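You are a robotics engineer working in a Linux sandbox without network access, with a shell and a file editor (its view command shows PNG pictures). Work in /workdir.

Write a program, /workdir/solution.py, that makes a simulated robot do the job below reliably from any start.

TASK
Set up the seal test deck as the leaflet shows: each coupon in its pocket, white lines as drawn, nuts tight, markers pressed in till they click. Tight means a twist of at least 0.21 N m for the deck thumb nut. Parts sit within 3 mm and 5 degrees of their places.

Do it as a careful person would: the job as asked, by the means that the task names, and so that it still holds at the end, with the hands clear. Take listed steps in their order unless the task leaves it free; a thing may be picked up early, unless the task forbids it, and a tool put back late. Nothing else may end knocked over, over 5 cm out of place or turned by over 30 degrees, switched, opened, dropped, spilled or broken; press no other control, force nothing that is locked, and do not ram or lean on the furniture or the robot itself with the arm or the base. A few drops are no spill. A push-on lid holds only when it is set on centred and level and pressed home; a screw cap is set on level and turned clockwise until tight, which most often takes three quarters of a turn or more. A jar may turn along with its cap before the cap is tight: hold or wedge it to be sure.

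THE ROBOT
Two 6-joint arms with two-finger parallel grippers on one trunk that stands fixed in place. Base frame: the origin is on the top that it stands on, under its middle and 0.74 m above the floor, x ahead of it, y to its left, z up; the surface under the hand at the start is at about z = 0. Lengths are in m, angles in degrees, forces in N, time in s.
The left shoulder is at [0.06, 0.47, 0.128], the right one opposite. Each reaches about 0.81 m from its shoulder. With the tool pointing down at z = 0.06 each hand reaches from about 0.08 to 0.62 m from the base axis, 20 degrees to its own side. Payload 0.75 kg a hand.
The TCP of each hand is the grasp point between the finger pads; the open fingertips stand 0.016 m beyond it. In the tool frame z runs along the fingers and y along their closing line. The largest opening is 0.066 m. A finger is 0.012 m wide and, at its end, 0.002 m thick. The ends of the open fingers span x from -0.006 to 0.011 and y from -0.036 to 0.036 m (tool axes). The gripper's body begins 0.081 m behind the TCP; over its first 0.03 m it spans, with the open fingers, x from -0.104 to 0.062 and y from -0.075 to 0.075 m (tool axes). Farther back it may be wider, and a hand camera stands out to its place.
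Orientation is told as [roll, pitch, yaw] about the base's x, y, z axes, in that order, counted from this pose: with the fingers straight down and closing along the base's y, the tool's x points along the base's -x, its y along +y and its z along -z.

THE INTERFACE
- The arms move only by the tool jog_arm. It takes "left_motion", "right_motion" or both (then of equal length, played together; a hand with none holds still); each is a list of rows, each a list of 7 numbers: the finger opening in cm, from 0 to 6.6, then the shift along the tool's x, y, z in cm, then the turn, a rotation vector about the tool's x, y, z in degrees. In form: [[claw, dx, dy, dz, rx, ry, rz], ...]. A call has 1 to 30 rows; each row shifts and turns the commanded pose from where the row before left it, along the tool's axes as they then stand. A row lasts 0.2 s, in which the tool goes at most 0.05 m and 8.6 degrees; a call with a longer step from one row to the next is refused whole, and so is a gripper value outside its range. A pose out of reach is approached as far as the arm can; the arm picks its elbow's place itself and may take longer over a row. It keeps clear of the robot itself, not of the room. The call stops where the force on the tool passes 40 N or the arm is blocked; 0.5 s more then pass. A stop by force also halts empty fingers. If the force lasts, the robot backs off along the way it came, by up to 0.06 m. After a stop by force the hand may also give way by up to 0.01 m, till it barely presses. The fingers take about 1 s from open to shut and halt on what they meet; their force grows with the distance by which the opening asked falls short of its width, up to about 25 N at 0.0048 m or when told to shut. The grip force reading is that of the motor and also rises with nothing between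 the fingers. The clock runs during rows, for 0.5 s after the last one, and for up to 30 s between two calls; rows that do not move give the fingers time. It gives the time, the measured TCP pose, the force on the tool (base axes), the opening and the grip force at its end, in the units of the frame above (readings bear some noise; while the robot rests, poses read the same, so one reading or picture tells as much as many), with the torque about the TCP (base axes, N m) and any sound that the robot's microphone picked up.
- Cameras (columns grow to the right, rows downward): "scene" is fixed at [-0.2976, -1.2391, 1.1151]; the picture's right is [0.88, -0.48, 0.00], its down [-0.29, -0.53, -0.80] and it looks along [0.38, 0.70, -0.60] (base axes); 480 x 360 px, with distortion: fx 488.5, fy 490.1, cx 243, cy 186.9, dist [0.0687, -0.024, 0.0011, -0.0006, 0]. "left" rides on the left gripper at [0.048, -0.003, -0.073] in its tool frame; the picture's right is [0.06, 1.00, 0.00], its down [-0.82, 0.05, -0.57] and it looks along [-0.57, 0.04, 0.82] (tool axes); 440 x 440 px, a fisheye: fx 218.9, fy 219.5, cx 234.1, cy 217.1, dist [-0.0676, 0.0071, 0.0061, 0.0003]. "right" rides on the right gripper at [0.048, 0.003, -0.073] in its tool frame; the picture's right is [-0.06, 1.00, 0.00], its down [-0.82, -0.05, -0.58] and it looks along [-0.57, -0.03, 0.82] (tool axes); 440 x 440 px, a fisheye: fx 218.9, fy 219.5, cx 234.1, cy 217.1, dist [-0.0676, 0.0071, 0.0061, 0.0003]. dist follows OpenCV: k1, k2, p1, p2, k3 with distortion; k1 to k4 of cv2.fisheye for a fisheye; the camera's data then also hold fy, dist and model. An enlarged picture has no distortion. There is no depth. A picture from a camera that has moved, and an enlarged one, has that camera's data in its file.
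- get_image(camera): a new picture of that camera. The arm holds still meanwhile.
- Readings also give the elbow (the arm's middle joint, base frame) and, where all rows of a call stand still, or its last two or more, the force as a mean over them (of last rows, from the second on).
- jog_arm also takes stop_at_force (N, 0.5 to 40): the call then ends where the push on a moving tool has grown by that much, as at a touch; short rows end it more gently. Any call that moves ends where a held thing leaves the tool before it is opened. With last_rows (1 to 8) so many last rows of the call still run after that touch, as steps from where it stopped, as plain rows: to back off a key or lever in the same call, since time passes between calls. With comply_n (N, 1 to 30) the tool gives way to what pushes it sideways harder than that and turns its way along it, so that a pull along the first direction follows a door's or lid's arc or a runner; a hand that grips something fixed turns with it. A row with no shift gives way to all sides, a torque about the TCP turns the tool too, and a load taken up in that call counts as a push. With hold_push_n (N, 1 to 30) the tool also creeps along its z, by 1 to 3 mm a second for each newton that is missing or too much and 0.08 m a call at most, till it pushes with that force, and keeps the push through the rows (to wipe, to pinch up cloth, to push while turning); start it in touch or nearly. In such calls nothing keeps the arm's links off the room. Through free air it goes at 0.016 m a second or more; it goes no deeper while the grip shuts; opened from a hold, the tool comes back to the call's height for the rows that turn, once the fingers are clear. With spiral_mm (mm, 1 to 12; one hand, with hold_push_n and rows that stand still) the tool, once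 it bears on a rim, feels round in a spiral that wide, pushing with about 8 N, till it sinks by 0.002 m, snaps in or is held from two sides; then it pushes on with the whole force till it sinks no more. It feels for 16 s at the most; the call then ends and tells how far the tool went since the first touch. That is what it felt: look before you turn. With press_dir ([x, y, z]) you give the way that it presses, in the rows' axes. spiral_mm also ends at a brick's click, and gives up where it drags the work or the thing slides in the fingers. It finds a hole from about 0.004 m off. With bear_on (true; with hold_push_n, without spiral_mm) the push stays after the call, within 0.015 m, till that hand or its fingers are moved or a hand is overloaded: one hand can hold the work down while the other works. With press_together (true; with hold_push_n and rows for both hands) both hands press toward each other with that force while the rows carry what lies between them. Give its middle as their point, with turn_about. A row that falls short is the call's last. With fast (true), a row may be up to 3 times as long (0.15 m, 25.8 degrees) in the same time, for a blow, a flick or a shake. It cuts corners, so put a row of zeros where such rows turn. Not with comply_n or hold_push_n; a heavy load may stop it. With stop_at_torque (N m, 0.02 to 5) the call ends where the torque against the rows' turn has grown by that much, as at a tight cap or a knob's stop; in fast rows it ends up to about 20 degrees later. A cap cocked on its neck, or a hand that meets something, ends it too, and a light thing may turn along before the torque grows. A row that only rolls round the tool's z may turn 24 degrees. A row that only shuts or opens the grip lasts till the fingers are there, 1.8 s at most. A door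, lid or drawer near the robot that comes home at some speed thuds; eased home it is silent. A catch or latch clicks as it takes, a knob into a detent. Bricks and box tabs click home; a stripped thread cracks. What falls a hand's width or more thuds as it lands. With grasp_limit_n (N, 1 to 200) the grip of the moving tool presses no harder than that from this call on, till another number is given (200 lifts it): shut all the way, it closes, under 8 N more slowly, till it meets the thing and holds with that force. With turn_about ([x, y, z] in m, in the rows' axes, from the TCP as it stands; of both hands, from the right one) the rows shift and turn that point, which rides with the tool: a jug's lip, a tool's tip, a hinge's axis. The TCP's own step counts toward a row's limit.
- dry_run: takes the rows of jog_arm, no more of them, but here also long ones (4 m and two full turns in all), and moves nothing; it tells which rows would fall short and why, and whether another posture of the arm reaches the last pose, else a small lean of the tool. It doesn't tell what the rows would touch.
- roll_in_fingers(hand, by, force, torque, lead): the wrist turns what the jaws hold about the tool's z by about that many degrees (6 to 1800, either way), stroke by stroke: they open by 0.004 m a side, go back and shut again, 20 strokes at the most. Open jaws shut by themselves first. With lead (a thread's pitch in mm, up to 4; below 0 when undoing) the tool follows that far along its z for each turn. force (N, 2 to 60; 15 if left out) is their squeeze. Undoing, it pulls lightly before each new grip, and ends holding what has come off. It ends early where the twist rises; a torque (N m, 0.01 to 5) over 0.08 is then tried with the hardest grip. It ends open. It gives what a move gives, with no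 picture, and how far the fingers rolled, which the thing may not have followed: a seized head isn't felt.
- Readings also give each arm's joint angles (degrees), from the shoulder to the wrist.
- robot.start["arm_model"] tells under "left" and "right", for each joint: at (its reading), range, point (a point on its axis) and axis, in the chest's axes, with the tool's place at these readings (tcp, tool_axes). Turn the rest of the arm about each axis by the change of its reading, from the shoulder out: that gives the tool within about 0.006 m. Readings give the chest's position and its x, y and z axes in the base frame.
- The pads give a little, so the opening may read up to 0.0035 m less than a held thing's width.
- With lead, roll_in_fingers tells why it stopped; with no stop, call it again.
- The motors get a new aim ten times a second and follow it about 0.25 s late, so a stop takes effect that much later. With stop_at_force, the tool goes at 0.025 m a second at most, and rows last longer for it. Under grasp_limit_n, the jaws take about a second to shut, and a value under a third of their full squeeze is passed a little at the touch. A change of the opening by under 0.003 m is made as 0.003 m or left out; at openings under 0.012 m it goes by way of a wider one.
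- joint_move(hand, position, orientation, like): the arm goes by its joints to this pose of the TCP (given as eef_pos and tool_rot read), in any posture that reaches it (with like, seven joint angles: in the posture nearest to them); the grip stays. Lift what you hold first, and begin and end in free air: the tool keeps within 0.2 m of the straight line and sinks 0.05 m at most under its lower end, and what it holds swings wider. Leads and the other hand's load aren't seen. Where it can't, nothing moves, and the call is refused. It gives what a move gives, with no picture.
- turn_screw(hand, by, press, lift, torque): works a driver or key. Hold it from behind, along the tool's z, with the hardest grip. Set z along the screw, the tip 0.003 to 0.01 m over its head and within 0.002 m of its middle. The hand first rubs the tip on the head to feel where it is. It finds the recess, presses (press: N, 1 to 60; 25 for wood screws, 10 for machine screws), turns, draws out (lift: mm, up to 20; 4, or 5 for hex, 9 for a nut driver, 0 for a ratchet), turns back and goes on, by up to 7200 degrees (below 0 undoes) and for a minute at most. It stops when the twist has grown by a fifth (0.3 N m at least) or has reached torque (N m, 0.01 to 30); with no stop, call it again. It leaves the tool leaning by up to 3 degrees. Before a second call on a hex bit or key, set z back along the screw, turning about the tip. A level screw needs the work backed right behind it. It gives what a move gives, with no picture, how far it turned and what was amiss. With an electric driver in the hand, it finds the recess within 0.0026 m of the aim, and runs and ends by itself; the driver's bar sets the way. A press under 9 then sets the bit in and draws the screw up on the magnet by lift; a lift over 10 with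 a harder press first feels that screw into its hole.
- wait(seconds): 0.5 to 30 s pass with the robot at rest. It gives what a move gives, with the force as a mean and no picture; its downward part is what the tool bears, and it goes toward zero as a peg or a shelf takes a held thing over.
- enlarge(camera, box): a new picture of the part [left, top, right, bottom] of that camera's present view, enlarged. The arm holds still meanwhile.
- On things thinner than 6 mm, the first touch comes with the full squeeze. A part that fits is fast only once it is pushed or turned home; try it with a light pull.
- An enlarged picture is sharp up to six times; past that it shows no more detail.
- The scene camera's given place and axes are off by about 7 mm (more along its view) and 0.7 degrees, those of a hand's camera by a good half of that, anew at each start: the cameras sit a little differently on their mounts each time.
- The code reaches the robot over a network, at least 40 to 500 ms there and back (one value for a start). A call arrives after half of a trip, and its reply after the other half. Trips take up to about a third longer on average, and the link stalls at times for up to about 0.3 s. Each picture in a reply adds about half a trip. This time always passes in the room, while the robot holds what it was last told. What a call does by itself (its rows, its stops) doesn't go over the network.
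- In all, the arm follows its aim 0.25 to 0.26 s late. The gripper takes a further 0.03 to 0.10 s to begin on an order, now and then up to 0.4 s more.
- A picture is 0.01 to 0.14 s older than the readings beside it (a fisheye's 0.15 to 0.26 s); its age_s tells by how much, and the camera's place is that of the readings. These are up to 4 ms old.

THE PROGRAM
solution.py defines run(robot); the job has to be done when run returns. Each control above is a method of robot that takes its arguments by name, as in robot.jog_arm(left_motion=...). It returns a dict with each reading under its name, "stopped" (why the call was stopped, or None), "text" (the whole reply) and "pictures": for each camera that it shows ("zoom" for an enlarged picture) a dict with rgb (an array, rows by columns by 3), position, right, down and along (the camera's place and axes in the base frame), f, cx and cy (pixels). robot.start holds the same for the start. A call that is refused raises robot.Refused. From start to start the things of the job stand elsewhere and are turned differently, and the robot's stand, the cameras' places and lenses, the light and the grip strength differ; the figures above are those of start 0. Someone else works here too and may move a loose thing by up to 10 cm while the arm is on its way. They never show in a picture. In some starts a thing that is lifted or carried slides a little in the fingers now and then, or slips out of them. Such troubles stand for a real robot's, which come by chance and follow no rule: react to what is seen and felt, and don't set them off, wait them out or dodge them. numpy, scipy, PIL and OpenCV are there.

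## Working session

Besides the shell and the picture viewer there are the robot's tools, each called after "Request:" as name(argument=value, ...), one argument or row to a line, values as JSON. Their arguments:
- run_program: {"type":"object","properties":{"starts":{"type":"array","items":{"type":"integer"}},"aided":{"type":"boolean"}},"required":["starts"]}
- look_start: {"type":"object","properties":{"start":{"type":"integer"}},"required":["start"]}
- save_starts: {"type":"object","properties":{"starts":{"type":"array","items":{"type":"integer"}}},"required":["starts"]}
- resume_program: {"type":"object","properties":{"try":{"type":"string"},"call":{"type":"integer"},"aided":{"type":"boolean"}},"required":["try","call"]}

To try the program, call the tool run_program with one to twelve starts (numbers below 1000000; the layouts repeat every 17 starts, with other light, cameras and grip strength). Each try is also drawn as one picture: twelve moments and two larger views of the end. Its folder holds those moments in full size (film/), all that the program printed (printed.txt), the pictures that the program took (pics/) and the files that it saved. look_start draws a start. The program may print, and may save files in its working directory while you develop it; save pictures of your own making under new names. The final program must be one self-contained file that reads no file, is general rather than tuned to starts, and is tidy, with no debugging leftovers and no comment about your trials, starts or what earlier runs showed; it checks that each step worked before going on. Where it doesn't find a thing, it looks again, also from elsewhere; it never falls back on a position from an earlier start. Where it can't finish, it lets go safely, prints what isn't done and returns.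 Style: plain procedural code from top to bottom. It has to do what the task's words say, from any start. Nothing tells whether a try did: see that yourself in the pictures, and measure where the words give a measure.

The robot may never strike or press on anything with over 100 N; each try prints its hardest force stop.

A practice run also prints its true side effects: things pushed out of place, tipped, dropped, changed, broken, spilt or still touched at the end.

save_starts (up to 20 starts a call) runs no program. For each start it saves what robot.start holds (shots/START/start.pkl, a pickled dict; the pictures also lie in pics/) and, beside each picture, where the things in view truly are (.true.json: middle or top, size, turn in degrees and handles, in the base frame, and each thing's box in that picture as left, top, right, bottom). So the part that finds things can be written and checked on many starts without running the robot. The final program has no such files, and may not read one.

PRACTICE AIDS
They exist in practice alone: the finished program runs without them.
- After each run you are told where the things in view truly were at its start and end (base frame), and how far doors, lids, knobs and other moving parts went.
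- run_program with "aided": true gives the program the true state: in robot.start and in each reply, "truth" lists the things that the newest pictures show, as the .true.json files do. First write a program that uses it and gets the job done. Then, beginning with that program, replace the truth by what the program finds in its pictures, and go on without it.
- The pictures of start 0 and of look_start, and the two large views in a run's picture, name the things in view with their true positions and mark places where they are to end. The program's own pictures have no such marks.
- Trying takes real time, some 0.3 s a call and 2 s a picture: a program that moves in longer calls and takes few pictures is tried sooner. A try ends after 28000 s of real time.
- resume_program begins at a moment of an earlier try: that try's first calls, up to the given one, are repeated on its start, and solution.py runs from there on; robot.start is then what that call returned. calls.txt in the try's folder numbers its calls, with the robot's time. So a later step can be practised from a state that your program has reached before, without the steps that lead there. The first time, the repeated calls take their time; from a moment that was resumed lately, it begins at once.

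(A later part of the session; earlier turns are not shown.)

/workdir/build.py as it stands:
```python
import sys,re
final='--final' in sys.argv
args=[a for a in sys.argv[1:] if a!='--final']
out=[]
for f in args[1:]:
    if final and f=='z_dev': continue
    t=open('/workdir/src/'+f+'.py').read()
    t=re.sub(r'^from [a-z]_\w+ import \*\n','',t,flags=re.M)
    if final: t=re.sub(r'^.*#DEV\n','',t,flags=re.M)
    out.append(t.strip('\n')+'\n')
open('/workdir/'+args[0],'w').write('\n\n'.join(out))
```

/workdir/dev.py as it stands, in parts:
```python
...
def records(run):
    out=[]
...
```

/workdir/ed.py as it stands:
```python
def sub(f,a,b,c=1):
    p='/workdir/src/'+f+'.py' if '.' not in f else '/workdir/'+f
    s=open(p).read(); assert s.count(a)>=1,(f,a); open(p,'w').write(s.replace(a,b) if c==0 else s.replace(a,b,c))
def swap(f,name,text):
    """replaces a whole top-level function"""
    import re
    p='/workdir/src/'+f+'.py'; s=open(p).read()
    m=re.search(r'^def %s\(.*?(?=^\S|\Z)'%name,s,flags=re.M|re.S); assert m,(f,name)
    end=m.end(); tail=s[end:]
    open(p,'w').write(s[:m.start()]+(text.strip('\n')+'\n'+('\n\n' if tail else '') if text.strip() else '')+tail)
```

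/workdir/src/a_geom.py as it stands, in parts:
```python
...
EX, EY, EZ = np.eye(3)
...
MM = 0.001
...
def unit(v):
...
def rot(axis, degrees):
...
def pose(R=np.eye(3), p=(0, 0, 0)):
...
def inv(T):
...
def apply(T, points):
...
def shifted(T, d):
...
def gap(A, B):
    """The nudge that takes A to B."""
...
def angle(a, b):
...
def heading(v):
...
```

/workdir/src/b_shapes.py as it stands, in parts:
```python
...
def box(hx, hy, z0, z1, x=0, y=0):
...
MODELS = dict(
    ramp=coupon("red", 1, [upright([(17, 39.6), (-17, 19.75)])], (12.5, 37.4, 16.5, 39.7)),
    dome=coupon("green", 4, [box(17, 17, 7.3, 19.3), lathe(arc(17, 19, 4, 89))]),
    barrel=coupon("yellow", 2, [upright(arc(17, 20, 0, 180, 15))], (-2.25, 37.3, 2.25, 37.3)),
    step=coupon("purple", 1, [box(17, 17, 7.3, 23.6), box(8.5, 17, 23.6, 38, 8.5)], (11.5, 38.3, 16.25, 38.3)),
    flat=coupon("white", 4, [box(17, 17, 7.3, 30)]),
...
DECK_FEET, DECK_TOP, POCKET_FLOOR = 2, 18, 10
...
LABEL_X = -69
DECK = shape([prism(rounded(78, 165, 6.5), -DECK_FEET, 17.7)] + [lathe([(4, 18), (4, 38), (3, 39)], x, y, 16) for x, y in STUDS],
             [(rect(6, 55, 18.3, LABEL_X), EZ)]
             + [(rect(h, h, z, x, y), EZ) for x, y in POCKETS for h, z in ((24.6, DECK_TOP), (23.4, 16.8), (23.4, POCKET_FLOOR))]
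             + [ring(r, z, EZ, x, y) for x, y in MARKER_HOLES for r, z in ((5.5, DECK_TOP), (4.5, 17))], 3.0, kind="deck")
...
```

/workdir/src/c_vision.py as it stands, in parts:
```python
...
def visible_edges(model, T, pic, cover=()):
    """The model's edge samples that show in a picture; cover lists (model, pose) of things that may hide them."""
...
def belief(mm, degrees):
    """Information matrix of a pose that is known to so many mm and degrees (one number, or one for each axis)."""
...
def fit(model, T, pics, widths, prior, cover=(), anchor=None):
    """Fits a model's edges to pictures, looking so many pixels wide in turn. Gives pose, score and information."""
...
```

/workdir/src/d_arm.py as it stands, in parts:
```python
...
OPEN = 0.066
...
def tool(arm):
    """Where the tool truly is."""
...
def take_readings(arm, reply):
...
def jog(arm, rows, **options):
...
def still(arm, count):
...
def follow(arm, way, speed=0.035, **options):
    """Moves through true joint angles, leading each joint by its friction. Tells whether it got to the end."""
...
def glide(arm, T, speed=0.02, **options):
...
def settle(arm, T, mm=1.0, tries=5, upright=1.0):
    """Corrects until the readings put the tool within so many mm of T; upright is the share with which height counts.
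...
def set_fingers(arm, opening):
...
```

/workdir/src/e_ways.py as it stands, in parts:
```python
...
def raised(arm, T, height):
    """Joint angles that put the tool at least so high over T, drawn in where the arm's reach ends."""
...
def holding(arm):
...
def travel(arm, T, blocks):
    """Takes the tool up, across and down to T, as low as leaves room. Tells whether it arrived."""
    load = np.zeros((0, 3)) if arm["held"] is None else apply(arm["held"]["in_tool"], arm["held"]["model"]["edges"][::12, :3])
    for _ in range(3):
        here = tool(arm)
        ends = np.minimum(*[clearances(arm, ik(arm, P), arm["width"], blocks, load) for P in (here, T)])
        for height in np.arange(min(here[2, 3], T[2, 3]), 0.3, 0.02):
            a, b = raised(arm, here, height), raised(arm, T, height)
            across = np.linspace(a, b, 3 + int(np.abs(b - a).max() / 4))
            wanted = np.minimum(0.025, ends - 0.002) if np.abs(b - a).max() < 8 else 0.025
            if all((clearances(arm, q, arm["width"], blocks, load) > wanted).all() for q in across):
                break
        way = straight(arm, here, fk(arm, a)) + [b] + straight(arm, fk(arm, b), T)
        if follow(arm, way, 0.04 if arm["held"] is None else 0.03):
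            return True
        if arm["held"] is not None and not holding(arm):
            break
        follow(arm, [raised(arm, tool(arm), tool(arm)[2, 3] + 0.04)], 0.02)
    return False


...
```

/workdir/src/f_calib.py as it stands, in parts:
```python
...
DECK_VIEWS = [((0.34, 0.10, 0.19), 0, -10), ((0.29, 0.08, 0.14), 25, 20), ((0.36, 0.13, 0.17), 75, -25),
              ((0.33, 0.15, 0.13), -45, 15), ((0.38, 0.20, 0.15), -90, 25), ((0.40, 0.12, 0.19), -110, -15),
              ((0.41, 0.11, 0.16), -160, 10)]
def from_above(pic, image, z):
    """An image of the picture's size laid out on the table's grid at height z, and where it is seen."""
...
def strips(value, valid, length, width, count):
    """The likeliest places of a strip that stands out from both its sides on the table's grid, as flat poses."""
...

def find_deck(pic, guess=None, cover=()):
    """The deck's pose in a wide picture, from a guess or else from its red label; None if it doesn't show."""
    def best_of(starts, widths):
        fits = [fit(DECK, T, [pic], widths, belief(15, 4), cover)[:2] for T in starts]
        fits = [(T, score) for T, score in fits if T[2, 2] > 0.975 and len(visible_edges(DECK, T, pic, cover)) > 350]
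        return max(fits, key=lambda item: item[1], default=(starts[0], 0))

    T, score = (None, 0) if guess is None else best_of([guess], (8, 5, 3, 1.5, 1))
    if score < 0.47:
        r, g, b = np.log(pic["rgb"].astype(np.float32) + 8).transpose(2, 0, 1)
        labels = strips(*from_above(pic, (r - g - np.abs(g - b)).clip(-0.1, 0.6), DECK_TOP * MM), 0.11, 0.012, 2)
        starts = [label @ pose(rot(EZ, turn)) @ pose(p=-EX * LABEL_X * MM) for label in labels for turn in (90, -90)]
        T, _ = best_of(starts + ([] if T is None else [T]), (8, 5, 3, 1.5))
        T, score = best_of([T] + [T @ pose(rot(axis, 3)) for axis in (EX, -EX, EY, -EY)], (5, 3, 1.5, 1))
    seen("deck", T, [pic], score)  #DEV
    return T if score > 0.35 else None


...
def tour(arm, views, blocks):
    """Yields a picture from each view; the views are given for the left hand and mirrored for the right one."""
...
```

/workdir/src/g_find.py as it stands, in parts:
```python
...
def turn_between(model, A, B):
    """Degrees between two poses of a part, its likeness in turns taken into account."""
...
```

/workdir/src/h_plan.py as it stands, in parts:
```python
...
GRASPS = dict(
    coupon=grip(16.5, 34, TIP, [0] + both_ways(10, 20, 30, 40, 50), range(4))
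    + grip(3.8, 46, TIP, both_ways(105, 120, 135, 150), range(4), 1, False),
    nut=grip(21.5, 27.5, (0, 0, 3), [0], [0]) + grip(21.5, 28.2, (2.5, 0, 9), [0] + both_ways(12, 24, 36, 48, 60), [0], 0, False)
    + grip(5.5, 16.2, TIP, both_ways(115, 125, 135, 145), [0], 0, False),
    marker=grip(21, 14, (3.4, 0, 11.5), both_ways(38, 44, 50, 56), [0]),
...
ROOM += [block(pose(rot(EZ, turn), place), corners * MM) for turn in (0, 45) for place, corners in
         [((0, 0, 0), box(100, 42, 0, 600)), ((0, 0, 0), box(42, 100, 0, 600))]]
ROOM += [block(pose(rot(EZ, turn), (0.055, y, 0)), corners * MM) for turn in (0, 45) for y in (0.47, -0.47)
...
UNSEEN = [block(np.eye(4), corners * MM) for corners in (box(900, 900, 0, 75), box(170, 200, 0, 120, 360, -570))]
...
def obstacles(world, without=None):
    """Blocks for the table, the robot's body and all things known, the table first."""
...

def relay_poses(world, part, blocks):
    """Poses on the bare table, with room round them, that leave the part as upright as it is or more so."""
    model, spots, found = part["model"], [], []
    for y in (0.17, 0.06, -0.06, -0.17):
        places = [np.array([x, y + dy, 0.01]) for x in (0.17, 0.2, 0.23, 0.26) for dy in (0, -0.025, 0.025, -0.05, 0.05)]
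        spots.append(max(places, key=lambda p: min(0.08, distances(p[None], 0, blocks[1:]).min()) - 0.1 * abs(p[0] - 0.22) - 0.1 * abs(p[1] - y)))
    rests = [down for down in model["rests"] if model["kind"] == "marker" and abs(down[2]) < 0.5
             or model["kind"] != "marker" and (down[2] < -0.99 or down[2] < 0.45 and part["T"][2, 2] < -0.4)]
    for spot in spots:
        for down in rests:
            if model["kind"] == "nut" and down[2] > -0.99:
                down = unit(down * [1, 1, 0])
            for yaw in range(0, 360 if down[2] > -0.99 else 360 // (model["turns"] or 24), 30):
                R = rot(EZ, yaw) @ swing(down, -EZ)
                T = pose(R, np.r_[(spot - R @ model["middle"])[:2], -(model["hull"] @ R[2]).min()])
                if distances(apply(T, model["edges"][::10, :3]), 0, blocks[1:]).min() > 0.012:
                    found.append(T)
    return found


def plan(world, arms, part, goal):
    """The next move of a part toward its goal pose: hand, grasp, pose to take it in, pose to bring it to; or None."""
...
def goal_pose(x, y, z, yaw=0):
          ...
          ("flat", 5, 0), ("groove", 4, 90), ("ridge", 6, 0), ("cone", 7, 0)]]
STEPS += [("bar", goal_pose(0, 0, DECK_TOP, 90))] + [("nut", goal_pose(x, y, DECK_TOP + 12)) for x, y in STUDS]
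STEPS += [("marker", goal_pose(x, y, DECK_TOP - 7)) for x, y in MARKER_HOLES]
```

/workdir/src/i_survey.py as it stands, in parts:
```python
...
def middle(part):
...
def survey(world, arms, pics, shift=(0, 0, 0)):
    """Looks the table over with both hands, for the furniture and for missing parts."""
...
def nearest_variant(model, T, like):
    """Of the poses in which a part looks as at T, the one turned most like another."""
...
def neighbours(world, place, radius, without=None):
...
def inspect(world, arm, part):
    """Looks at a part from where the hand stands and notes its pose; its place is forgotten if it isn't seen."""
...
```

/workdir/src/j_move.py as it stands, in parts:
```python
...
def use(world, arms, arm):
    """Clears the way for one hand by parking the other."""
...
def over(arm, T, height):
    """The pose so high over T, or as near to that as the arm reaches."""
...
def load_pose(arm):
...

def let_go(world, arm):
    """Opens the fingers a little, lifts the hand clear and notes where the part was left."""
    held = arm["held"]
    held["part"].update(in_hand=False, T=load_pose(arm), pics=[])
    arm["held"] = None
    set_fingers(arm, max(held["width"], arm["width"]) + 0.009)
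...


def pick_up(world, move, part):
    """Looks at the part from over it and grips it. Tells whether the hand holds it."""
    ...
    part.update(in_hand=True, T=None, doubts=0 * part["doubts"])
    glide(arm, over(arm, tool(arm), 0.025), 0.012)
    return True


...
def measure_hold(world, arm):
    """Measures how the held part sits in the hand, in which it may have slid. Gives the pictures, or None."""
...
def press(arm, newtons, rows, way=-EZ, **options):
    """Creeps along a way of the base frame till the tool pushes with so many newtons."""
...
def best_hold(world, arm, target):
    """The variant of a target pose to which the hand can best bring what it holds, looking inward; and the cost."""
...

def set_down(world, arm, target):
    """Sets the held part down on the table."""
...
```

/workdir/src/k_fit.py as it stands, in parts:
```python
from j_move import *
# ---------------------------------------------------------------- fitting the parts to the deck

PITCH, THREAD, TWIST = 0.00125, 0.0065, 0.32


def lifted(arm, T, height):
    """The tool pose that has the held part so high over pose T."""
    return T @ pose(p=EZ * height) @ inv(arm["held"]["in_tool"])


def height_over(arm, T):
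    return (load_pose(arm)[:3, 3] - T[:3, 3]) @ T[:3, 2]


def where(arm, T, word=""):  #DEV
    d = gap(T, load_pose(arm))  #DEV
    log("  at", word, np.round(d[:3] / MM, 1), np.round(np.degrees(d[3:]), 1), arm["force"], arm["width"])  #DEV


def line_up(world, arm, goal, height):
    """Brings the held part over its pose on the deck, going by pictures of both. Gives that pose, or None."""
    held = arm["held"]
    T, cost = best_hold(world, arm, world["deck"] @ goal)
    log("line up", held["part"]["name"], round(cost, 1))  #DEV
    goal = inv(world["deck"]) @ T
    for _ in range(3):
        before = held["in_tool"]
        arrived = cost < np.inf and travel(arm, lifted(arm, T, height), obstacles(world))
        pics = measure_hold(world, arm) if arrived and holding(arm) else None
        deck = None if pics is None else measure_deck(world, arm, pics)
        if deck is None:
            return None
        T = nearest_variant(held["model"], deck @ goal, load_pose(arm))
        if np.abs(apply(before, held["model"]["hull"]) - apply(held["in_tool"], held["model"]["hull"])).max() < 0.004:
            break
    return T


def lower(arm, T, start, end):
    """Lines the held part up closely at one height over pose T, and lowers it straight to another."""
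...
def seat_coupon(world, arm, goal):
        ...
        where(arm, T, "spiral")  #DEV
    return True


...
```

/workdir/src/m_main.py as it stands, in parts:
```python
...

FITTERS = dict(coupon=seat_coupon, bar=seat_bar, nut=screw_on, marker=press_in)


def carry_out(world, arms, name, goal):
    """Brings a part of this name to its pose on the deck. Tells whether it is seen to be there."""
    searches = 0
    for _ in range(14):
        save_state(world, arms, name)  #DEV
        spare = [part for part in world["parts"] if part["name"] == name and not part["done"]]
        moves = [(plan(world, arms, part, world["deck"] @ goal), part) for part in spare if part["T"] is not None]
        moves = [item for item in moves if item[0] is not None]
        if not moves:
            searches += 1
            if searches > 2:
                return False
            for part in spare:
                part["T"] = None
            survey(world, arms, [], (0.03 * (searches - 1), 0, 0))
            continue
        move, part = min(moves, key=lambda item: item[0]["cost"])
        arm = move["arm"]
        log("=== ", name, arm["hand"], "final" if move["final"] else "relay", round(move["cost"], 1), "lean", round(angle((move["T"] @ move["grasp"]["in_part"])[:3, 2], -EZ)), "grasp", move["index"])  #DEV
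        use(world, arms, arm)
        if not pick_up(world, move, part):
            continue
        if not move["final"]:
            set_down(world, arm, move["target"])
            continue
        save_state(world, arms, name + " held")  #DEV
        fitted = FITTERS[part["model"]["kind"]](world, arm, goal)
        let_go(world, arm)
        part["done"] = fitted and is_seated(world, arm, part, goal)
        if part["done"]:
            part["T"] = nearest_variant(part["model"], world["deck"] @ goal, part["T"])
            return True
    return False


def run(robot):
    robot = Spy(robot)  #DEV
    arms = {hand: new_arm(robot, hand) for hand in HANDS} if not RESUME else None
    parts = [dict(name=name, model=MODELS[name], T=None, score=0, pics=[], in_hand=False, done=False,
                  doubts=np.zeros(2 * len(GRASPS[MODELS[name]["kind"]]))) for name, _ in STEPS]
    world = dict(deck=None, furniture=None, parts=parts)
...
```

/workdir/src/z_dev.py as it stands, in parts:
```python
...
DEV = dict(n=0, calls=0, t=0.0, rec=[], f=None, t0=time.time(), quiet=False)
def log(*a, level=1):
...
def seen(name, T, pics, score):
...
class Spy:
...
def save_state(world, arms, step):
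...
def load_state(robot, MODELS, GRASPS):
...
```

```bash
cd /workdir && cp -r src old/src_0700 && python3 - <<'P'
from ed import *
sub('h_plan','goal_pose(x, y, DECK_TOP + 12)','goal_pose(x, y, DECK_TOP + 10)')
sub('h_plan','[((0, 0, 0), box(100, 42, 0, 600)), ((0, 0, 0), box(42, 100, 0, 600))]]','[((0, 0, 0), box(118, 49, 0, 600)), ((0, 0, 0), box(49, 118, 0, 600))]]')
sub('h_plan','def relay_poses(world, part, blocks):\n    """Poses on the bare table, with room round them, that leave the part as upright as it is or more so."""\n    model, spots, found = part["model"], [], []',
 'def relay_poses(model, now, blocks):\n    """Poses on the bare table, with room round them, that leave a part as upright as it now is or more so."""\n    spots, found = [], []')
sub('h_plan','part["T"][2, 2] < -0.4','now[2, 2] < -0.4')
sub('h_plan','relay_poses(world, part, blocks)','relay_poses(model, part["T"], blocks)')
sub('e_ways','follow(arm, [raised(arm, tool(arm), tool(arm)[2, 3] + 0.04)], 0.02)','follow(arm, [raised(arm, shifted(tool(arm), 0.012 * unit(tool(arm)[:3, 3])), tool(arm)[2, 3] + 0.04)], 0.02)')
swap('f_calib','find_deck','''
def find_deck(pic, guess=None, fitted=()):
    """The deck's pose in a wide picture, from a guess or else from its red label; None if it doesn't show.
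    The parts on it are given as model and pose in its frame."""
    def cover(T):
        return [(model, T @ place) for model, place in fitted]

    def best_of(starts, widths):
        fits = [fit(DECK, T, [pic], widths, belief(15, 4), cover(T))[:2] for T in starts]
        fits = [(T, score) for T, score in fits if T[2, 2] > 0.975 and len(visible_edges(DECK, T, pic)) > 350]
        return max(fits, key=lambda item: item[1], default=(starts[0], 0))

    T, score = (None, 0) if guess is None else best_of([guess], (8, 5, 3, 1.5, 1))
    if score < 0.47:
        r, g, b = np.log(pic["rgb"].astype(np.float32) + 8).transpose(2, 0, 1)
        labels = strips(*from_above(pic, (r - g - np.abs(g - b)).clip(-0.1, 0.6), DECK_TOP * MM), 0.11, 0.012, 2)
        starts = [label @ pose(rot(EZ, turn)) @ pose(p=-EX * LABEL_X * MM) for label in labels for turn in (90, -90)]
        T, _ = best_of(starts + ([] if T is None else [T]), (8, 5, 3, 1.5))
        T, score = best_of([T] + [T @ pose(rot(axis, 3)) for axis in (EX, -EX, EY, -EY)], (5, 3, 1.5, 1))
    seen("deck", T, [pic], score)  #DEV
    return T if score > 0.35 else None
''')
swap('j_move','let_go','''
def let_go(arm):
    """Opens the fingers a little, lifts the hand clear and notes where the part was left."""
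    held = arm["held"]
    held["part"].update(in_hand=False, T=load_pose(arm), pics=[])
    arm["held"] = None
    set_fingers(arm, max(held["width"], arm["width"]) + 0.009)
    glide(arm, over(arm, tool(arm), 0.055))
    set_fingers(arm, OPEN)


def note_loss(arm):
    """Notes that the part has slipped out of the hand, and lies somewhere unknown."""
    part = arm["held"]["part"]
    log("LOST", part["name"], np.round(tool(arm)[:3, 3], 3), arm["width"])  #DEV
    let_go(arm)
    part["T"] = None
''')
sub('j_move','let_go(world, arm)','let_go(arm)',0)
sub('j_move','''    glide(arm, over(arm, tool(arm), 0.025), 0.012)
    return True
''','''    return True
''')
swap('j_move','measure_deck','''
def note_deck(world, T):
    """Moves the deck, and the parts fitted to it, to where it has been seen to stand."""
    T = pose(rot(EZ, heading(T[:3, 0])), np.r_[T[:2, 3], DECK_FEET * MM])
    change = T @ inv(world["deck"])
    if np.abs(apply(T, DECK["solids"][0]) - apply(world["deck"], DECK["solids"][0])).max() > 0.005:
        log("deck moved", np.round(gap(world["deck"], T)[:3] / MM, 1), round(heading(change[:3, 0]), 1))  #DEV
        world["deck"] = T
        for part in world["parts"]:
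            if part["done"]:
                part["T"] = change @ part["T"]


def measure_deck(world, arm, pics):
    """The deck's pose as this hand sees it from here, or None."""
    cover = neighbours(world, world["deck"][:3, 3], 0.25) + ([] if arm["held"] is None else [(arm["held"]["model"], load_pose(arm))])
    T = fit(DECK, world["deck"], pics[-1:], (6, 3, 1.5), belief(3, 1), cover)[0]
    T, score, _ = fit(DECK, T, pics, (3, 1.5, 1), belief(3, 1), cover, world["deck"])
    seen("deck", T, pics, score)  #DEV
    change = gap(world["deck"], T)  #DEV
    log("deck", round(score, 2), np.round(change[:3] / MM, 1), np.round(np.degrees(change[3:]), 1))  #DEV
    if score > 0.38:
        note_deck(world, T)
        return T


def seek_deck(world, arm):
    """Looks for the deck from farther off, as it may have been moved. Tells whether it is found."""
    fitted = [(part["model"], inv(world["deck"]) @ part["T"]) for part in world["parts"] if part["done"]]
    for pic in tour(arm, DECK_VIEWS, obstacles(world) + UNSEEN):
        T = find_deck(pic, world["deck"], fitted)
        if T is not None:
            note_deck(world, T)
            return True
    return False
''')
swap('j_move','set_down','''
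def set_down(world, arm, targets):
    """Sets the held part down on the table, in the one of these poses that suits the hand best."""
    held = arm["held"]
    T = min((best_hold(world, arm, T) for T in targets), key=lambda item: item[1])[0]
    travel(arm, shifted(T, EZ * 0.02) @ inv(held["in_tool"]), obstacles(world))
    if not holding(arm):
        return note_loss(arm)
    measure_hold(world, arm)
    settle(arm, shifted(T, EZ * 0.004) @ inv(held["in_tool"]), 2)
    press(arm, 2, 5)
    log("set down", np.round(gap(T, load_pose(arm))[:3] / MM, 1), arm["force"])  #DEV
    let_go(arm)
''')
open('src/k_fit.py','w').write('''from j_move import *
# ---------------------------------------------------------------- fitting the parts to the deck

PITCH, THREAD = 0.00125, 0.0077
TWISTS = (0.3, 0.27, 0.24)


def lifted(arm, T, height):
    """The tool pose that has the held part so high over pose T."""
    return T @ pose(p=EZ * height) @ inv(arm["held"]["in_tool"])


def height_over(arm, T):
    return (load_pose(arm)[:3, 3] - T[:3, 3]) @ T[:3, 2]


def where(arm, T, word=""):  #DEV
    d = gap(T, load_pose(arm))  #DEV
    log("  at", word, np.round(d[:3] / MM, 1), np.round(np.degrees(d[3:]), 1), arm["force"], arm["width"])  #DEV


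def line_up(world, arm, goal, height):
    """Brings the held part over its pose on the deck, going by pictures of both. Gives that pose, or None."""
    model, deck = arm["held"]["model"], world["deck"]
    for _ in range(4):
        T, cost = best_hold(world, arm, deck @ goal)
        log("line up", arm["held"]["part"]["name"], round(cost, 1))  #DEV
        arrived = cost < np.inf and travel(arm, lifted(arm, T, height), obstacles(world))
        pics = measure_hold(world, arm) if arrived and holding(arm) else None
        if pics is None:
            return None
        deck = measure_deck(world, arm, pics)
        if deck is not None:
            T = nearest_variant(model, deck @ goal, load_pose(arm))
            if np.abs(apply(load_pose(arm), model["hull"]) - apply(T, model["hull"] + EZ * height)).max() < 0.012:
                return T
        elif seek_deck(world, arm):
            deck = world["deck"]
        else:
            return None


def lower(arm, T, start, end):
    """Lines the held part up closely at one height over pose T, and lowers it straight to another."""
    glide(arm, lifted(arm, T, start), 0.01)
    settle(arm, lifted(arm, T, start), 0.9, 6, 0.3)
    where(arm, T, "over")  #DEV
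    glide(arm, lifted(arm, T, end), 0.004)
    where(arm, T, "down")  #DEV
    return height_over(arm, T)


def sink(arm, T, height, newtons):
    """Feels round for the way in if the held part stands higher than this. Tells whether it is in."""
    if height_over(arm, T) > height and holding(arm):
        press(arm, newtons, 10, spiral_mm=3)
        where(arm, T, "spiral")  #DEV
    return height_over(arm, T) < height + 0.0007


def insert_coupon(arm, T):
    lower(arm, T, 0.0115, -0.002)
    return sink(arm, T, 0.0025, 8)


def insert_bar(arm, T):
    lower(arm, T, 0.036, 0.027)
    if lower(arm, T, 0.0245, 0.014) < 0.0165:
        glide(arm, lifted(arm, T, -0.002), 0.004)
    return sink(arm, T, 0.0025, 8)


def insert_nut(arm, T):
    lower(arm, T, 0.0145, 0.006)
    return sink(arm, T, THREAD + 0.0012, 6)


def insert_marker(arm, T):
    lower(arm, T, 0.0105, 0.001)
    return sink(arm, T, 0.005, 6)


INSERTS = dict(coupon=(insert_coupon, 0.028), bar=(insert_bar, 0.046), nut=(insert_nut, 0.03), marker=(insert_marker, 0.025))


def insert(world, arm, goal):
    """Sets the held part into its pocket or hole, or onto its studs. Gives its pose there, or None."""
    put_in, hover = INSERTS[arm["held"]["model"]["kind"]]
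    for _ in range(3):
        T = line_up(world, arm, goal, hover)
        if T is None or put_in(arm, T):
            return T
        glide(arm, lifted(arm, T, hover), 0.01)


def roll(arm, degrees, step, **options):
    """Rolls the tool round its z, clockwise as seen from the wrist. Tells whether a torque ended it."""
    count = int(abs(degrees) / step) + 1
    arm["slack"] = np.zeros(6)
    return "torque" in (jog(arm, [[100 * arm["opening"], 0, 0, 0, 0, 0, degrees / count]] * count, **options)["stopped"] or "")


def screw_down(arm, T):
    """Runs the held nut down its stud stroke by stroke and tightens it. Tells whether it took the twist, on the bar."""
    height, twists = THREAD, list(TWISTS)
    for _ in range(13):
        first = arm["q"][5]
        stiff = roll(arm, 140 - first, 24, stop_at_torque=0.1)
        height = max(0, height - PITCH * (arm["q"][5] - first) / 360)
        where(arm, T, "rolled %.0f h %.1f" % (arm["q"][5] - first, height / MM))  #DEV
        set_fingers(arm, 0.038)
        roll(arm, -140 - arm["q"][5], 24)
        settle(arm, lifted(arm, nearest_variant(arm["held"]["model"], T, load_pose(arm)), height + 0.0005), 1.5, 3)
        set_fingers(arm, 0)
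        if not holding(arm) or not twists:
            break
        if stiff and roll(arm, 24, 3, stop_at_torque=twists.pop(0)):
            return True
    return False


def press_home(arm, T):
    """Presses the held marker into its hole. Tells whether it clicked."""
    reply = press(arm, 18, 10)
    where(arm, T, "press")  #DEV
    return "click" in reply["text"]


def is_seated(world, arm, part, goal):
    """Looks whether a part has its pose on the deck. Along the line of sight a picture tells less."""
    part["done"] = True
    pics = inspect(world, arm, part)
    part["done"] = False
    deck = measure_deck(world, arm, pics)
    if part["T"] is None or deck is None:
        return False
    model, T = part["model"], nearest_variant(part["model"], deck @ goal, part["T"])
    miss = middle(part) - apply(T, model["middle"])
    sight = unit(middle(part) - pics[-1]["T"][:3, 3])
    turn = turn_between(model, T, part["T"])
    log("seated?", part["name"], np.round(miss / MM, 1), "along %.1f across %.1f turn %.1f" % (miss @ sight / MM, np.linalg.norm(np.cross(miss, sight)) / MM, turn))  #DEV
    return abs(miss @ sight) < 0.009 and np.linalg.norm(np.cross(miss, sight)) < 0.0025 and turn < (4.5 if model["turns"] else 15)
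''')
swap('m_main','carry_out','''
def carry_out(world, arms, name, goal):
    """Brings a part of this name to its pose on the deck. Tells whether it is seen to be there."""
    searches = 0
    for _ in range(14):
        save_state(world, arms, name)  #DEV
        spare = [part for part in world["parts"] if part["name"] == name and not part["done"]]
        moves = [(plan(world, arms, part, world["deck"] @ goal), part) for part in spare if part["T"] is not None]
        moves = [item for item in moves if item[0] is not None]
        if not moves:
            searches += 1
            if searches > 2:
                return False
            for part in spare:
                part["T"] = None
            survey(world, arms, [], (0.03 * (searches - 1), 0, 0))
            continue
        move, part = min(moves, key=lambda item: item[0]["cost"])
        arm, model = move["arm"], part["model"]
        log("=== ", name, arm["hand"], "final" if move["final"] else "relay", round(move["cost"], 1), "lean", round(angle((move["T"] @ move["grasp"]["in_part"])[:3, 2], -EZ)), "grasp", move["index"])  #DEV
        use(world, arms, arm)
        if not pick_up(world, move, part):
            continue
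        glide(arm, over(arm, tool(arm), 0.025), 0.012)
        if not move["final"]:
            set_down(world, arm, [move["target"]])
            continue
        save_state(world, arms, name + " held")  #DEV
        T = insert(world, arm, goal)
        if not holding(arm):
            note_loss(arm)
            continue
        if T is None:
            set_down(world, arm, relay_poses(model, load_pose(arm), obstacles(world)))
            continue
        save_state(world, arms, name + " in")  #DEV
        fast = model["kind"] not in FASTENERS or FASTENERS[model["kind"]](arm, T)
        let_go(arm)
        part["done"] = is_seated(world, arm, part, goal) and fast
        if part["done"]:
            part["T"] = nearest_variant(model, world["deck"] @ goal, part["T"])
            return True
        if model["kind"] in FASTENERS:  #DEV
            return False  #DEV
    return False
''')
sub('m_main','FITTERS = dict(coupon=seat_coupon, bar=seat_bar, nut=screw_on, marker=press_in)','FASTENERS = dict(nut=screw_down, marker=press_home)')
P
grep -n "let_go(world" src/*.py; ./mk.sh 013_start36 "nut"
```

```text
resume at call 356 of [356, 400, 417, 421, 437, 441, 471, 475, 485, 490, 491, 492, 493, 494]
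```

Request:
resume_program(
  try="013_start36",
  call=356,
  aided=true,
)

```text
start 36: the program ran to its end; ended at 882 s after 97 calls; force stops 0; side effects: none; picture: runs/015_start36/film.png
truly, at the start (base frame, m): deck plate middle [0.375, -0.013, 0.021], turned -94.0 degrees; ramp coupon middle [0.489, 0.375, 0.028], turned 64.0 degrees; dome coupon middle [0.38, -0.334, 0.026], turned -90.0 degrees; barrel coupon middle [0.36, 0.289, 0.027], turned -90.0 degrees; step coupon middle [0.449, -0.336, 0.027], turned 19.0 degrees; groove coupon middle [0.205, -0.236, 0.018], turned -170.0 degrees; flat coupon middle [0.343, 0.4, 0.023], turned 164.0 degrees; ridge coupon middle [0.299, -0.273, 0.027], turned -43.0 degrees; cone coupon middle [0.528, 0.268, 0.023], turned -101.0 degrees; clamp bar middle [0.37, -0.409, 0.043], turned 0.0 degrees; deck thumb nut middle [0.207, 0.157, 0.014], turned -123.0 degrees; tracking marker middle [0.266, 0.259, 0.016], turned 43.0 degrees; deck thumb nut middle [0.139, 0.184, 0.014], turned -23.0 degrees; tracking marker middle [0.414, 0.445, 0.008], turned 112.0 degrees; deck leaflet middle [0.622, -0.028, 0.133], turned -88.0 degrees; coupon board middle [0.37, 0.299, 0.011], turned -90.0 degrees
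truly, at the end (base frame, m): deck plate middle [0.38, -0.012, 0.021], turned -96.0 degrees; ramp coupon middle [0.422, 0.07, 0.032], turned -96.0 degrees; dome coupon middle [0.416, 0.013, 0.03], turned -96.0 degrees; barrel coupon middle [0.41, -0.045, 0.031], turned -96.0 degrees; step coupon middle [0.405, -0.102, 0.031], turned -6.0 degrees; groove coupon middle [0.355, 0.077, 0.03], turned 84.0 degrees; flat coupon middle [0.349, 0.019, 0.027], turned 84.0 degrees; ridge coupon middle [0.344, -0.037, 0.031], turned -6.0 degrees; cone coupon middle [0.338, -0.095, 0.031], turned 174.0 degrees; clamp bar middle [0.38, -0.011, 0.047], turned -96.0 degrees; deck thumb nut middle [0.207, 0.157, 0.014], turned -123.0 degrees; tracking marker middle [0.266, 0.259, 0.016], turned 43.0 degrees; deck thumb nut middle [0.395, 0.129, 0.044], turned -175.0 degrees; tracking marker middle [0.414, 0.445, 0.008], turned 112.0 degrees; yellow hose plug middle [0.282, 0.492, 0.015], turned -178.0 degrees; red hose plug middle [0.316, 0.492, 0.015], turned 0.0 degrees
Not done: nut
```

```bash
cd /workdir && W=220 ./lg 015_start36 0 9999 | tail -50; cat runs/015_start36/printed.txt | head; ls runs/015_start36
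```

```text
[356 0s p0] === nut left final 0.1 lean 5 grasp 0
[361 683s p2] inspect nut 1.03 ([3.0, 2.2, 0.6], 'turned 4.9 tilt 0.0')
[368 694s p2] at grasp [ 0. 0.4 -0.2] [-0.8 1.2 -2. ] 0.0385
[369 696s p2] shut 0.0277
[370 698s p2] line up nut -0.2
[374 706s p4] hold 0.77 [ 0.4 0.2 -0.1] [ 0.1 0.4 -0. ] w 0.0277 [(0.73), (0.72), (0.73), (0.35), (0.33), (0.72), (0.72)]
[374 706s p4] deck 0.47 [-0. 0.2 0.2] [0. 0.1 0.1]
[376 710s p4] at over [-0.6 0.4 14.3] [ 0.3 -0. -0.1] [ 0. 0.7 -0.5] 0.0277
[377 712s p4] at down [-0.1 -1.3 7.8] [-0.1 -0.4 -0.1] [ 0. -0.4 7.5] 0.0277
[378 715s p4] at rolled 92 h 7.4 [-0. -1.2 7.3] [ 0.1 -0.9 -92. ] [-0.7 1.3 7.7] 0.0277
[385 730s p4] at rolled 278 h 6.4 [-5.3 0.5 4.7] [ 0.9 1.6 -92.6] [-1.4 0.8 -0.2] 0.0261
[390 741s p4] at rolled 278 h 5.4 [-1.9 -0.3 7.7] [ 0.3 0.1 -92. ] [-0.4 -2.8 -0.2] 0.0277
[397 756s p4] at rolled 279 h 4.5 [ 0.3 -0.6 5.3] [ 0.5 0.1 -92.5] [-0.5 0.7 0.8] 0.0276
[401 766s p4] at rolled 278 h 3.5 [-1.5 -0.2 3.6] [ 0.6 0.4 -92.1] [-3.4 1.3 -0.1] 0.0276
[406 779s p4] at rolled 279 h 2.5 [-1.7 -0.2 3.7] [ 0.5 0.5 -92.5] [-4.3 2.4 -0.1] 0.0276
[410 790s p4] at rolled 279 h 1.6 [-2. -0.1 3.1] [ 0.5 0.7 -92.2] [-3.4 -0.1 1.7] 0.0277
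[417 805s p4] at rolled 278 h 0.6 [-1.5 -0.4 1. ] [ 0.9 0.3 -92.4] [-0.6 -0.4 -0.5] 0.0277
[421 815s p4] > jog_arm ['stopped in row 12 (left hand): the torque grew by the amount asked; the commanded pose is now the measured one']
[421 815s p4] at rolled 279 h 0.0 [-2.5 -0.2 0.8] [ 0.9 0.7 -92.3] [0.5 0.2 1.5] 0.0277
[427 832s p4] at rolled 257 h 0.0 [ 3.3 -1.1 -4.4] [ 0.4 0.1 -92.7] [ 3.9 -4.8 -1.8] 0.0254
[434 844s p4] > jog_arm ['stopped in row 2 (left hand): the torque grew by the amount asked; the commanded pose is now the measured one']
[434 844s p4] at rolled 6 h 0.0 [-4.8 -0.5 -1.9] [ -1.3 0.8 -179.7] [-0.2 -0.3 0. ] 0.0263
[442 860s p4] > jog_arm ['stopped in row 4 (left hand): the held thing left the tool; the commanded pose is now the measured one']
[442 860s p4] at rolled 75 h 0.0 [-15.1 -1.2 2.9] [ 2.9 0.6 87.7] [ 0.8 -0.7 1. ] 0.0
[446 868s p4] > jog_arm ['stopped in row 6 (left hand): the arm was blocked (hand on something outside); the commanded pose is now the measured one']
[446 868s p4] stop left stopped in row 6 (left hand): the arm was blocked (hand on something outside); the commanded pose is now the measured one ['stopped in row 6 (left hand): the arm was blocked (hand on something out
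[452 876s p6] inspect nut 0.83 ([33.7, 24.7, -6.8], 'turned 9.6 tilt 8.4')
[452 876s p6] deck 0.66 [ 5. -0.3 0.1] [ 0.1 -0.1 -1.4]
[452 876s p6] deck moved [ 5. -0.3 0. ] -1.4
[452 876s p6] seated? nut [ 1.3 2.7 -2. ] along 3.2 across 1.6 turn 8.3
[453 882s p6] wall 800.7165448665619
Not done: nut
calls.txt
film
film.png
log.txt
pics
printed.txt
rec.pkl
solution.py
```

```bash
cd /workdir && W=150 ./lg 015_start36 377 446 "." | cut -c1-140; python3 - <<'P'
from dev import *
R=records('runs/015_start36')
for r in R:
    if r['kind']=='call' and (378<=r['call']<=386 or 420<=r['call']<=428):
        rp=r['reply']; print(r['call'],r['name'],len(r['args']['left_motion']),np.round(np.sum(r['args']['left_motion'],0)[1:],1),r['args'].get('stop_at_torque'),rp.get('left_eef_pos'),rp.get('left_joint angles')[-1],rp['left_wrist_force'],rp['left_moment'],rp['left_gripper_width'])
P
```

```text
[377 712s p4] at down [-0.1 -1.3 7.8] [-0.1 -0.4 -0.1] [ 0. -0.4 7.5] 0.0277
[378 715s p4] at rolled 92 h 7.4 [-0. -1.2 7.3] [ 0.1 -0.9 -92. ] [-0.7 1.3 7.7] 0.0277
[380 721s p4] settle [2.5 0.6 5.2] [ 0.87 0.13 -0. ]
[381 722s p4] settle [ 0.3 -1.5 4.4] [-0.09 -0.7 -0.74]
[382 724s p4] settle [-2.7 -1.3 2.5] [-0.23 0.1 -0.53]
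[383 726s p4] settle [-0.2 -0.9 2.2] [-0.52 -0.11 -0.14]
[385 730s p4] at rolled 278 h 6.4 [-5.3 0.5 4.7] [ 0.9 1.6 -92.6] [-1.4 0.8 -0.2] 0.0261
[387 735s p4] settle [3.8 0.7 1.3] [-0.72 -0.41 0. ]
[388 737s p4] settle [-0.5 0.3 -1.3] [ 0.07 0.31 -0.88]
[390 741s p4] at rolled 278 h 5.4 [-1.9 -0.3 7.7] [ 0.3 0.1 -92. ] [-0.4 -2.8 -0.2] 0.0277
[392 746s p4] settle [-0.9 -1.7 -3.6] [ 0.27 0.22 -0. ]
[393 748s p4] settle [-0.7 -0.1 -4.8] [ 0.18 0.23 -0.81]
[394 750s p4] settle [-0.1 1.6 -2.5] [ 0.29 0.03 -0.6 ]
[395 751s p4] settle [-0.8 1.8 -2.5] [ 0.38 0.24 -0.4 ]
[397 756s p4] at rolled 279 h 4.5 [ 0.3 -0.6 5.3] [ 0.5 0.1 -92.5] [-0.5 0.7 0.8] 0.0276
[399 761s p4] settle [0.2 1.1 0. ] [ 0.17 0.21 -0. ]
[401 766s p4] at rolled 278 h 3.5 [-1.5 -0.2 3.6] [ 0.6 0.4 -92.1] [-3.4 1.3 -0.1] 0.0276
[403 771s p4] settle [1.5 0.2 0.7] [-0.12 -0.1 0. ]
[404 773s p4] settle [-0.6 0. -0.7] [-0.02 0.01 -0.9 ]
[406 779s p4] at rolled 279 h 2.5 [-1.7 -0.2 3.7] [ 0.5 0.5 -92.5] [-4.3 2.4 -0.1] 0.0276
[408 784s p4] settle [-0.8 -0.6 -0.7] [-0.02 -0.1 -0. ]
[410 790s p4] at rolled 279 h 1.6 [-2. -0.1 3.1] [ 0.5 0.7 -92.2] [-3.4 -0.1 1.7] 0.0277
[412 796s p4] settle [-1.2 -1.2 -1. ] [-0.02 -0.2 -0. ]
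[413 797s p4] settle [-1.3 -0.8 -0.9] [ 0.09 -0.19 -0.6 ]
[414 798s p4] settle [-0.8 0.8 -1.1] [ 0.28 0.12 -0.49]
[415 799s p4] settle [-0.4 0.4 -0.5] [ 0.08 0.11 -0.39]
[417 805s p4] at rolled 278 h 0.6 [-1.5 -0.4 1. ] [ 0.9 0.3 -92.4] [-0.6 -0.4 -0.5] 0.0277
[419 810s p4] settle [ 1.1 0.8 -0.2] [-0.23 0.4 0. ]
[421 815s p4] > jog_arm ['stopped in row 12 (left hand): the torque grew by the amount asked; the commanded pose is now the measured one']
[421 815s p4] at rolled 279 h 0.0 [-2.5 -0.2 0.8] [ 0.9 0.7 -92.3] [0.5 0.2 1.5] 0.0277
[423 820s p4] settle [ 3.2 1.6 -0.3] [-0.21 -0. 0. ]
[424 821s p4] settle [ 1.1 -0.1 0.7] [-0.2 -0.2 -0.9]
[427 832s p4] at rolled 257 h 0.0 [ 3.3 -1.1 -4.4] [ 0.4 0.1 -92.7] [ 3.9 -4.8 -1.8] 0.0254
[429 838s p4] settle [-0.8 -1.1 4.8] [-0.5 -0.52 0. ]
[430 839s p4] settle [-0.6 -0.2 2.3] [-0.1 -0.1 -0.79]
[431 840s p4] settle [-0.1 -0.4 2. ] [-0.31 -0.01 -0.59]
[432 842s p4] settle [-0.1 -0.4 1.9] [-0.22 0.1 -0.49]
[434 844s p4] > jog_arm ['stopped in row 2 (left hand): the torque grew by the amount asked; the commanded pose is now the measured one']
[434 844s p4] at rolled 6 h 0.0 [-4.8 -0.5 -1.9] [ -1.3 0.8 -179.7] [-0.2 -0.3 0. ] 0.0263
[436 847s p4] settle [4.6 0.7 2.4] [-0.47 -0.61 0. ]
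[437 849s p4] settle [ 0.5 -0.1 1.8] [ 0.11 -0.08 -0.38]
[438 850s p4] settle [ 0.6 -0.3 1.6] [ 0.11 -0.08 -0.38]
[439 851s p4] settle [ 0.1 -1.3 -0.2] [-0.39 -0.21 -0.3 ]
[442 860s p4] > jog_arm ['stopped in row 4 (left hand): the held thing left the tool; the commanded pose is now the measured one']
[442 860s p4] at rolled 75 h 0.0 [-15.1 -1.2 2.9] [ 2.9 0.6 87.7] [ 0.8 -0.7 1. ] 0.0
[444 864s p4] settle [23.2 21.8 -4.6] [ 1.07 -0.8 -0. ]
[445 866s p4] settle [23. 20.7 -4.7] [ 1.03 -0.83 1.7 ]
[446 868s p4] > jog_arm ['stopped in row 6 (left hand): the arm was blocked (hand on something outside); the commanded pose is now the measu
[446 868s p4] stop left stopped in row 6 (left hand): the arm was blocked (hand on something outside); the commanded pose is now the measure
378 jog_arm 4 [ 0.   0.   0.   0.   0.  92.7] 0.1 [0.3853, 0.1297, 0.0608] -139.3 [-0.7, 1.3, 7.7] [0.01, 0.09, 0.1] 0.0277
379 jog_arm 3 [0. 0. 0. 0. 0. 0.] None [0.3855, 0.1292, 0.0608] -139.3 [-0.6, -0.4, -0.2] [0.07, -0.01, -0.02] 0.0377
380 jog_arm 12 [   0.     0.     0.     0.     0.  -279.3] None [0.384, 0.1304, 0.0562] 138.4 [-0.1, 0.0, 0.5] [-0.03, 0.02, -0.01] 0.0377
381 jog_arm 4 [-0.1 -0.4 -0.2 -0.3 -1.2 -0.4] None [0.3861, 0.1325, 0.057] 138.9 [-2.7, 3.6, 0.1] [-0.03, 0.02, -0.02] 0.0377
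382 jog_arm 4 [ 0.2  0.  -0.9  1.   0.5  0.9] None [0.3891, 0.1323, 0.0588] 138.9 [1.3, -1.1, -0.8] [0.07, 0.01, 0.03] 0.0377
383 jog_arm 3 [-0.   0.3 -0.1 -0.3 -0.   0.5] None [0.3866, 0.1319, 0.0591] 138.9 [3.0, -2.0, 0.1] [0.04, 0.01, 0.02] 0.0377
384 jog_arm 3 [0. 0. 0. 0. 0. 0.] None [0.3857, 0.1318, 0.0592] 138.9 [2.3, -2.9, -0.2] [0.05, 0.02, 0.08] 0.0261
385 jog_arm 12 [  0.    0.    0.    0.    0.  278.9] 0.1 [0.3804, 0.1304, 0.0582] -139.0 [-1.4, 0.8, -0.2] [-0.01, -0.06, 0.09] 0.0261
386 jog_arm 3 [0. 0. 0. 0. 0. 0.] None [0.3804, 0.1294, 0.0584] -139.9 [-0.1, -0.2, -1.7] [-0.05, -0.01, 0.04] 0.0381
420 jog_arm 3 [0. 0. 0. 0. 0. 0.] None [0.3829, 0.1297, 0.0546] 139.6 [-4.1, 1.5, -0.3] [-0.02, -0.04, 0.05] 0.0277
421 jog_arm 12 [  0.    0.    0.    0.    0.  279.7] 0.1 [0.383, 0.1301, 0.0542] -138.9 [0.5, 0.2, 1.5] [0.15, -0.03, 0.04] 0.0277
422 jog_arm 3 [0. 0. 0. 0. 0. 0.] None [0.383, 0.1296, 0.0542] -138.9 [0.9, -0.5, 1.2] [0.06, 0.01, -0.03] 0.0377
423 jog_arm 12 [   0.     0.     0.     0.     0.  -278.8] None [0.3832, 0.1294, 0.0543] 139.4 [1.2, -1.1, 0.3] [0.0, 0.04, -0.06] 0.0377
424 jog_arm 3 [-0.1 -0.4  0.3 -0.2  0.1 -0. ] None [0.3853, 0.1311, 0.0533] 139.9 [-3.3, 3.2, -0.5] [-0.02, -0.05, 0.02] 0.0377
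425 jog_arm 3 [0. 0. 0. 0. 0. 0.] None [0.3829, 0.1304, 0.0533] 139.9 [-4.7, 3.3, 2.2] [-0.04, 0.08, -0.04] 0.0279
426 jog_arm 9 [ 0.  0.  0.  0.  0. 24.] 0.3 [0.3826, 0.1294, 0.0531] 116.7 [-4.0, 0.8, 1.0] [0.0, -0.04, 0.29] 0.0277
427 jog_arm 11 [  0.    0.    0.    0.    0.  256.8] 0.1 [0.3888, 0.1295, 0.0491] -140.1 [3.9, -4.8, -1.8] [0.03, -0.01, 0.26] 0.0254
428 jog_arm 3 [0. 0. 0. 0. 0. 0.] None [0.388, 0.1317, 0.0489] -140.9 [-1.1, -0.3, -0.6] [-0.06, -0.01, 0.02] 0.0382
```

```bash
cd /workdir && cat > src/x_try.py <<'P'
def truth(arm, names=("deck thumb nut",)):
    r = arm["robot"].get_image(camera=arm["hand"])
    return [t for t in r.get("truth", []) if t["name"] in names and t["centre"][2] > 0.03]


def run(robot):
    robot = Spy(robot)
    world, arms = load_state(robot, MODELS, GRASPS)
    arm = [a for a in arms.values() if a["held"] is not None][0]
    T = shifted(load_pose(arm), np.array([0.1, 1.3, -7.8]) * MM)
    take_readings(arm, robot.start)
    log(truth(arm))
    def steps(deg, n, word, tr=True):
        out = []
        for k in range(n):
            r = jog(arm, [[100 * arm["opening"], 0, 0, 0, 0, 0, deg]] + still(arm, 3))
            out.append("%.0f:%.2f" % (arm["q"][5], r["left_moment"][2]) + ("/%.0f" % truth(arm)[0]["yaw"] if tr and k % 2 else ""))
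        log(word, " ".join(out), arm["force"], arm["width"], r["left_gripper_force"])
    steps(3, 5, "loose nut")
    roll(arm, 245, 24)
    steps(3, 16, "first")
    for dz in (0.5, 5, -3, 8):
        set_fingers(arm, 0.038)
        roll(arm, -arm["q"][5] - 20, 24)
        steps(-3, 3, "air back", False)
        steps(3, 4, "air", False)
        settle(arm, lifted(arm, nearest_variant(arm["held"]["model"], T, load_pose(arm)), dz * MM), 1.0, 6)
        set_fingers(arm, 0)
        where(arm, T, "dz %.1f" % dz)
        steps(2, 12, "tight")
        where(arm, T, "after")
    set_fingers(arm, 0.038)
P
X=x_try ./mk.sh 015_start36 "nut in"; sed -n 418,422p runs/015_start36/calls.txt | cut -c1-150
```

```text
resume at call 377 of [377]
418 806.6 s jog_arm
419 809.8 s jog_arm
420 811.5 s jog_arm
421 815.2 s jog_arm
422 816.8 s jog_arm
```

Request:
resume_program(
  try="015_start36",
  call=420,
  aided=true,
)

```text
start 36: the program ran to its end; ended at 1037 s after 166 calls; force stops 0; side effects: none; picture: runs/016_start36/film.png
truly, at the start (base frame, m): deck plate middle [0.375, -0.013, 0.021], turned -94.0 degrees; ramp coupon middle [0.489, 0.375, 0.028], turned 64.0 degrees; dome coupon middle [0.38, -0.334, 0.026], turned -90.0 degrees; barrel coupon middle [0.36, 0.289, 0.027], turned -90.0 degrees; step coupon middle [0.449, -0.336, 0.027], turned 19.0 degrees; groove coupon middle [0.205, -0.236, 0.018], turned -170.0 degrees; flat coupon middle [0.343, 0.4, 0.023], turned 164.0 degrees; ridge coupon middle [0.299, -0.273, 0.027], turned -43.0 degrees; cone coupon middle [0.528, 0.268, 0.023], turned -101.0 degrees; clamp bar middle [0.37, -0.409, 0.043], turned 0.0 degrees; deck thumb nut middle [0.207, 0.157, 0.014], turned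 -123.0 degrees; tracking marker middle [0.266, 0.259, 0.016], turned 43.0 degrees; deck thumb nut middle [0.139, 0.184, 0.014], turned -23.0 degrees; tracking marker middle [0.414, 0.445, 0.008], turned 112.0 degrees; deck leaflet middle [0.622, -0.028, 0.133], turned -88.0 degrees; coupon board middle [0.37, 0.299, 0.011], turned -90.0 degrees
truly, at the end (base frame, m): deck plate middle [0.374, -0.012, 0.021], turned -94.0 degrees; ramp coupon middle [0.414, 0.072, 0.032], turned -94.0 degrees; dome coupon middle [0.41, 0.014, 0.03], turned -94.0 degrees; barrel coupon middle [0.406, -0.043, 0.031], turned -94.0 degrees; step coupon middle [0.403, -0.101, 0.031], turned -4.0 degrees; groove coupon middle [0.345, 0.077, 0.03], turned 87.0 degrees; flat coupon middle [0.342, 0.018, 0.027], turned 86.0 degrees; ridge coupon middle [0.339, -0.039, 0.031], turned -4.0 degrees; cone coupon middle [0.335, -0.097, 0.031], turned 176.0 degrees; clamp bar middle [0.374, -0.011, 0.047], turned -94.0 degrees; deck thumb nut middle [0.207, 0.157, 0.014], turned -123.0 degrees; tracking marker middle [0.266, 0.259, 0.016], turned 43.0 degrees; deck thumb nut middle [0.383, 0.129, 0.043], turned 172.0 degrees; tracking marker middle [0.414, 0.445, 0.008], turned 112.0 degrees; coupon board middle [0.37, 0.299, 0.011], turned -90.0 degrees; teal t-shirt middle [0.353, -0.587, 0.036], its own corners (two of the hem, then the upper outer ends) [[0.357, -0.667, 0.005], [0.349, -0.594, 0.005], [0.451, -0.538, 0.005], [0.276, -0.642, 0.005]], the middle of its top edge [0.376, -0.503, 0.009], 20% lying open
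```

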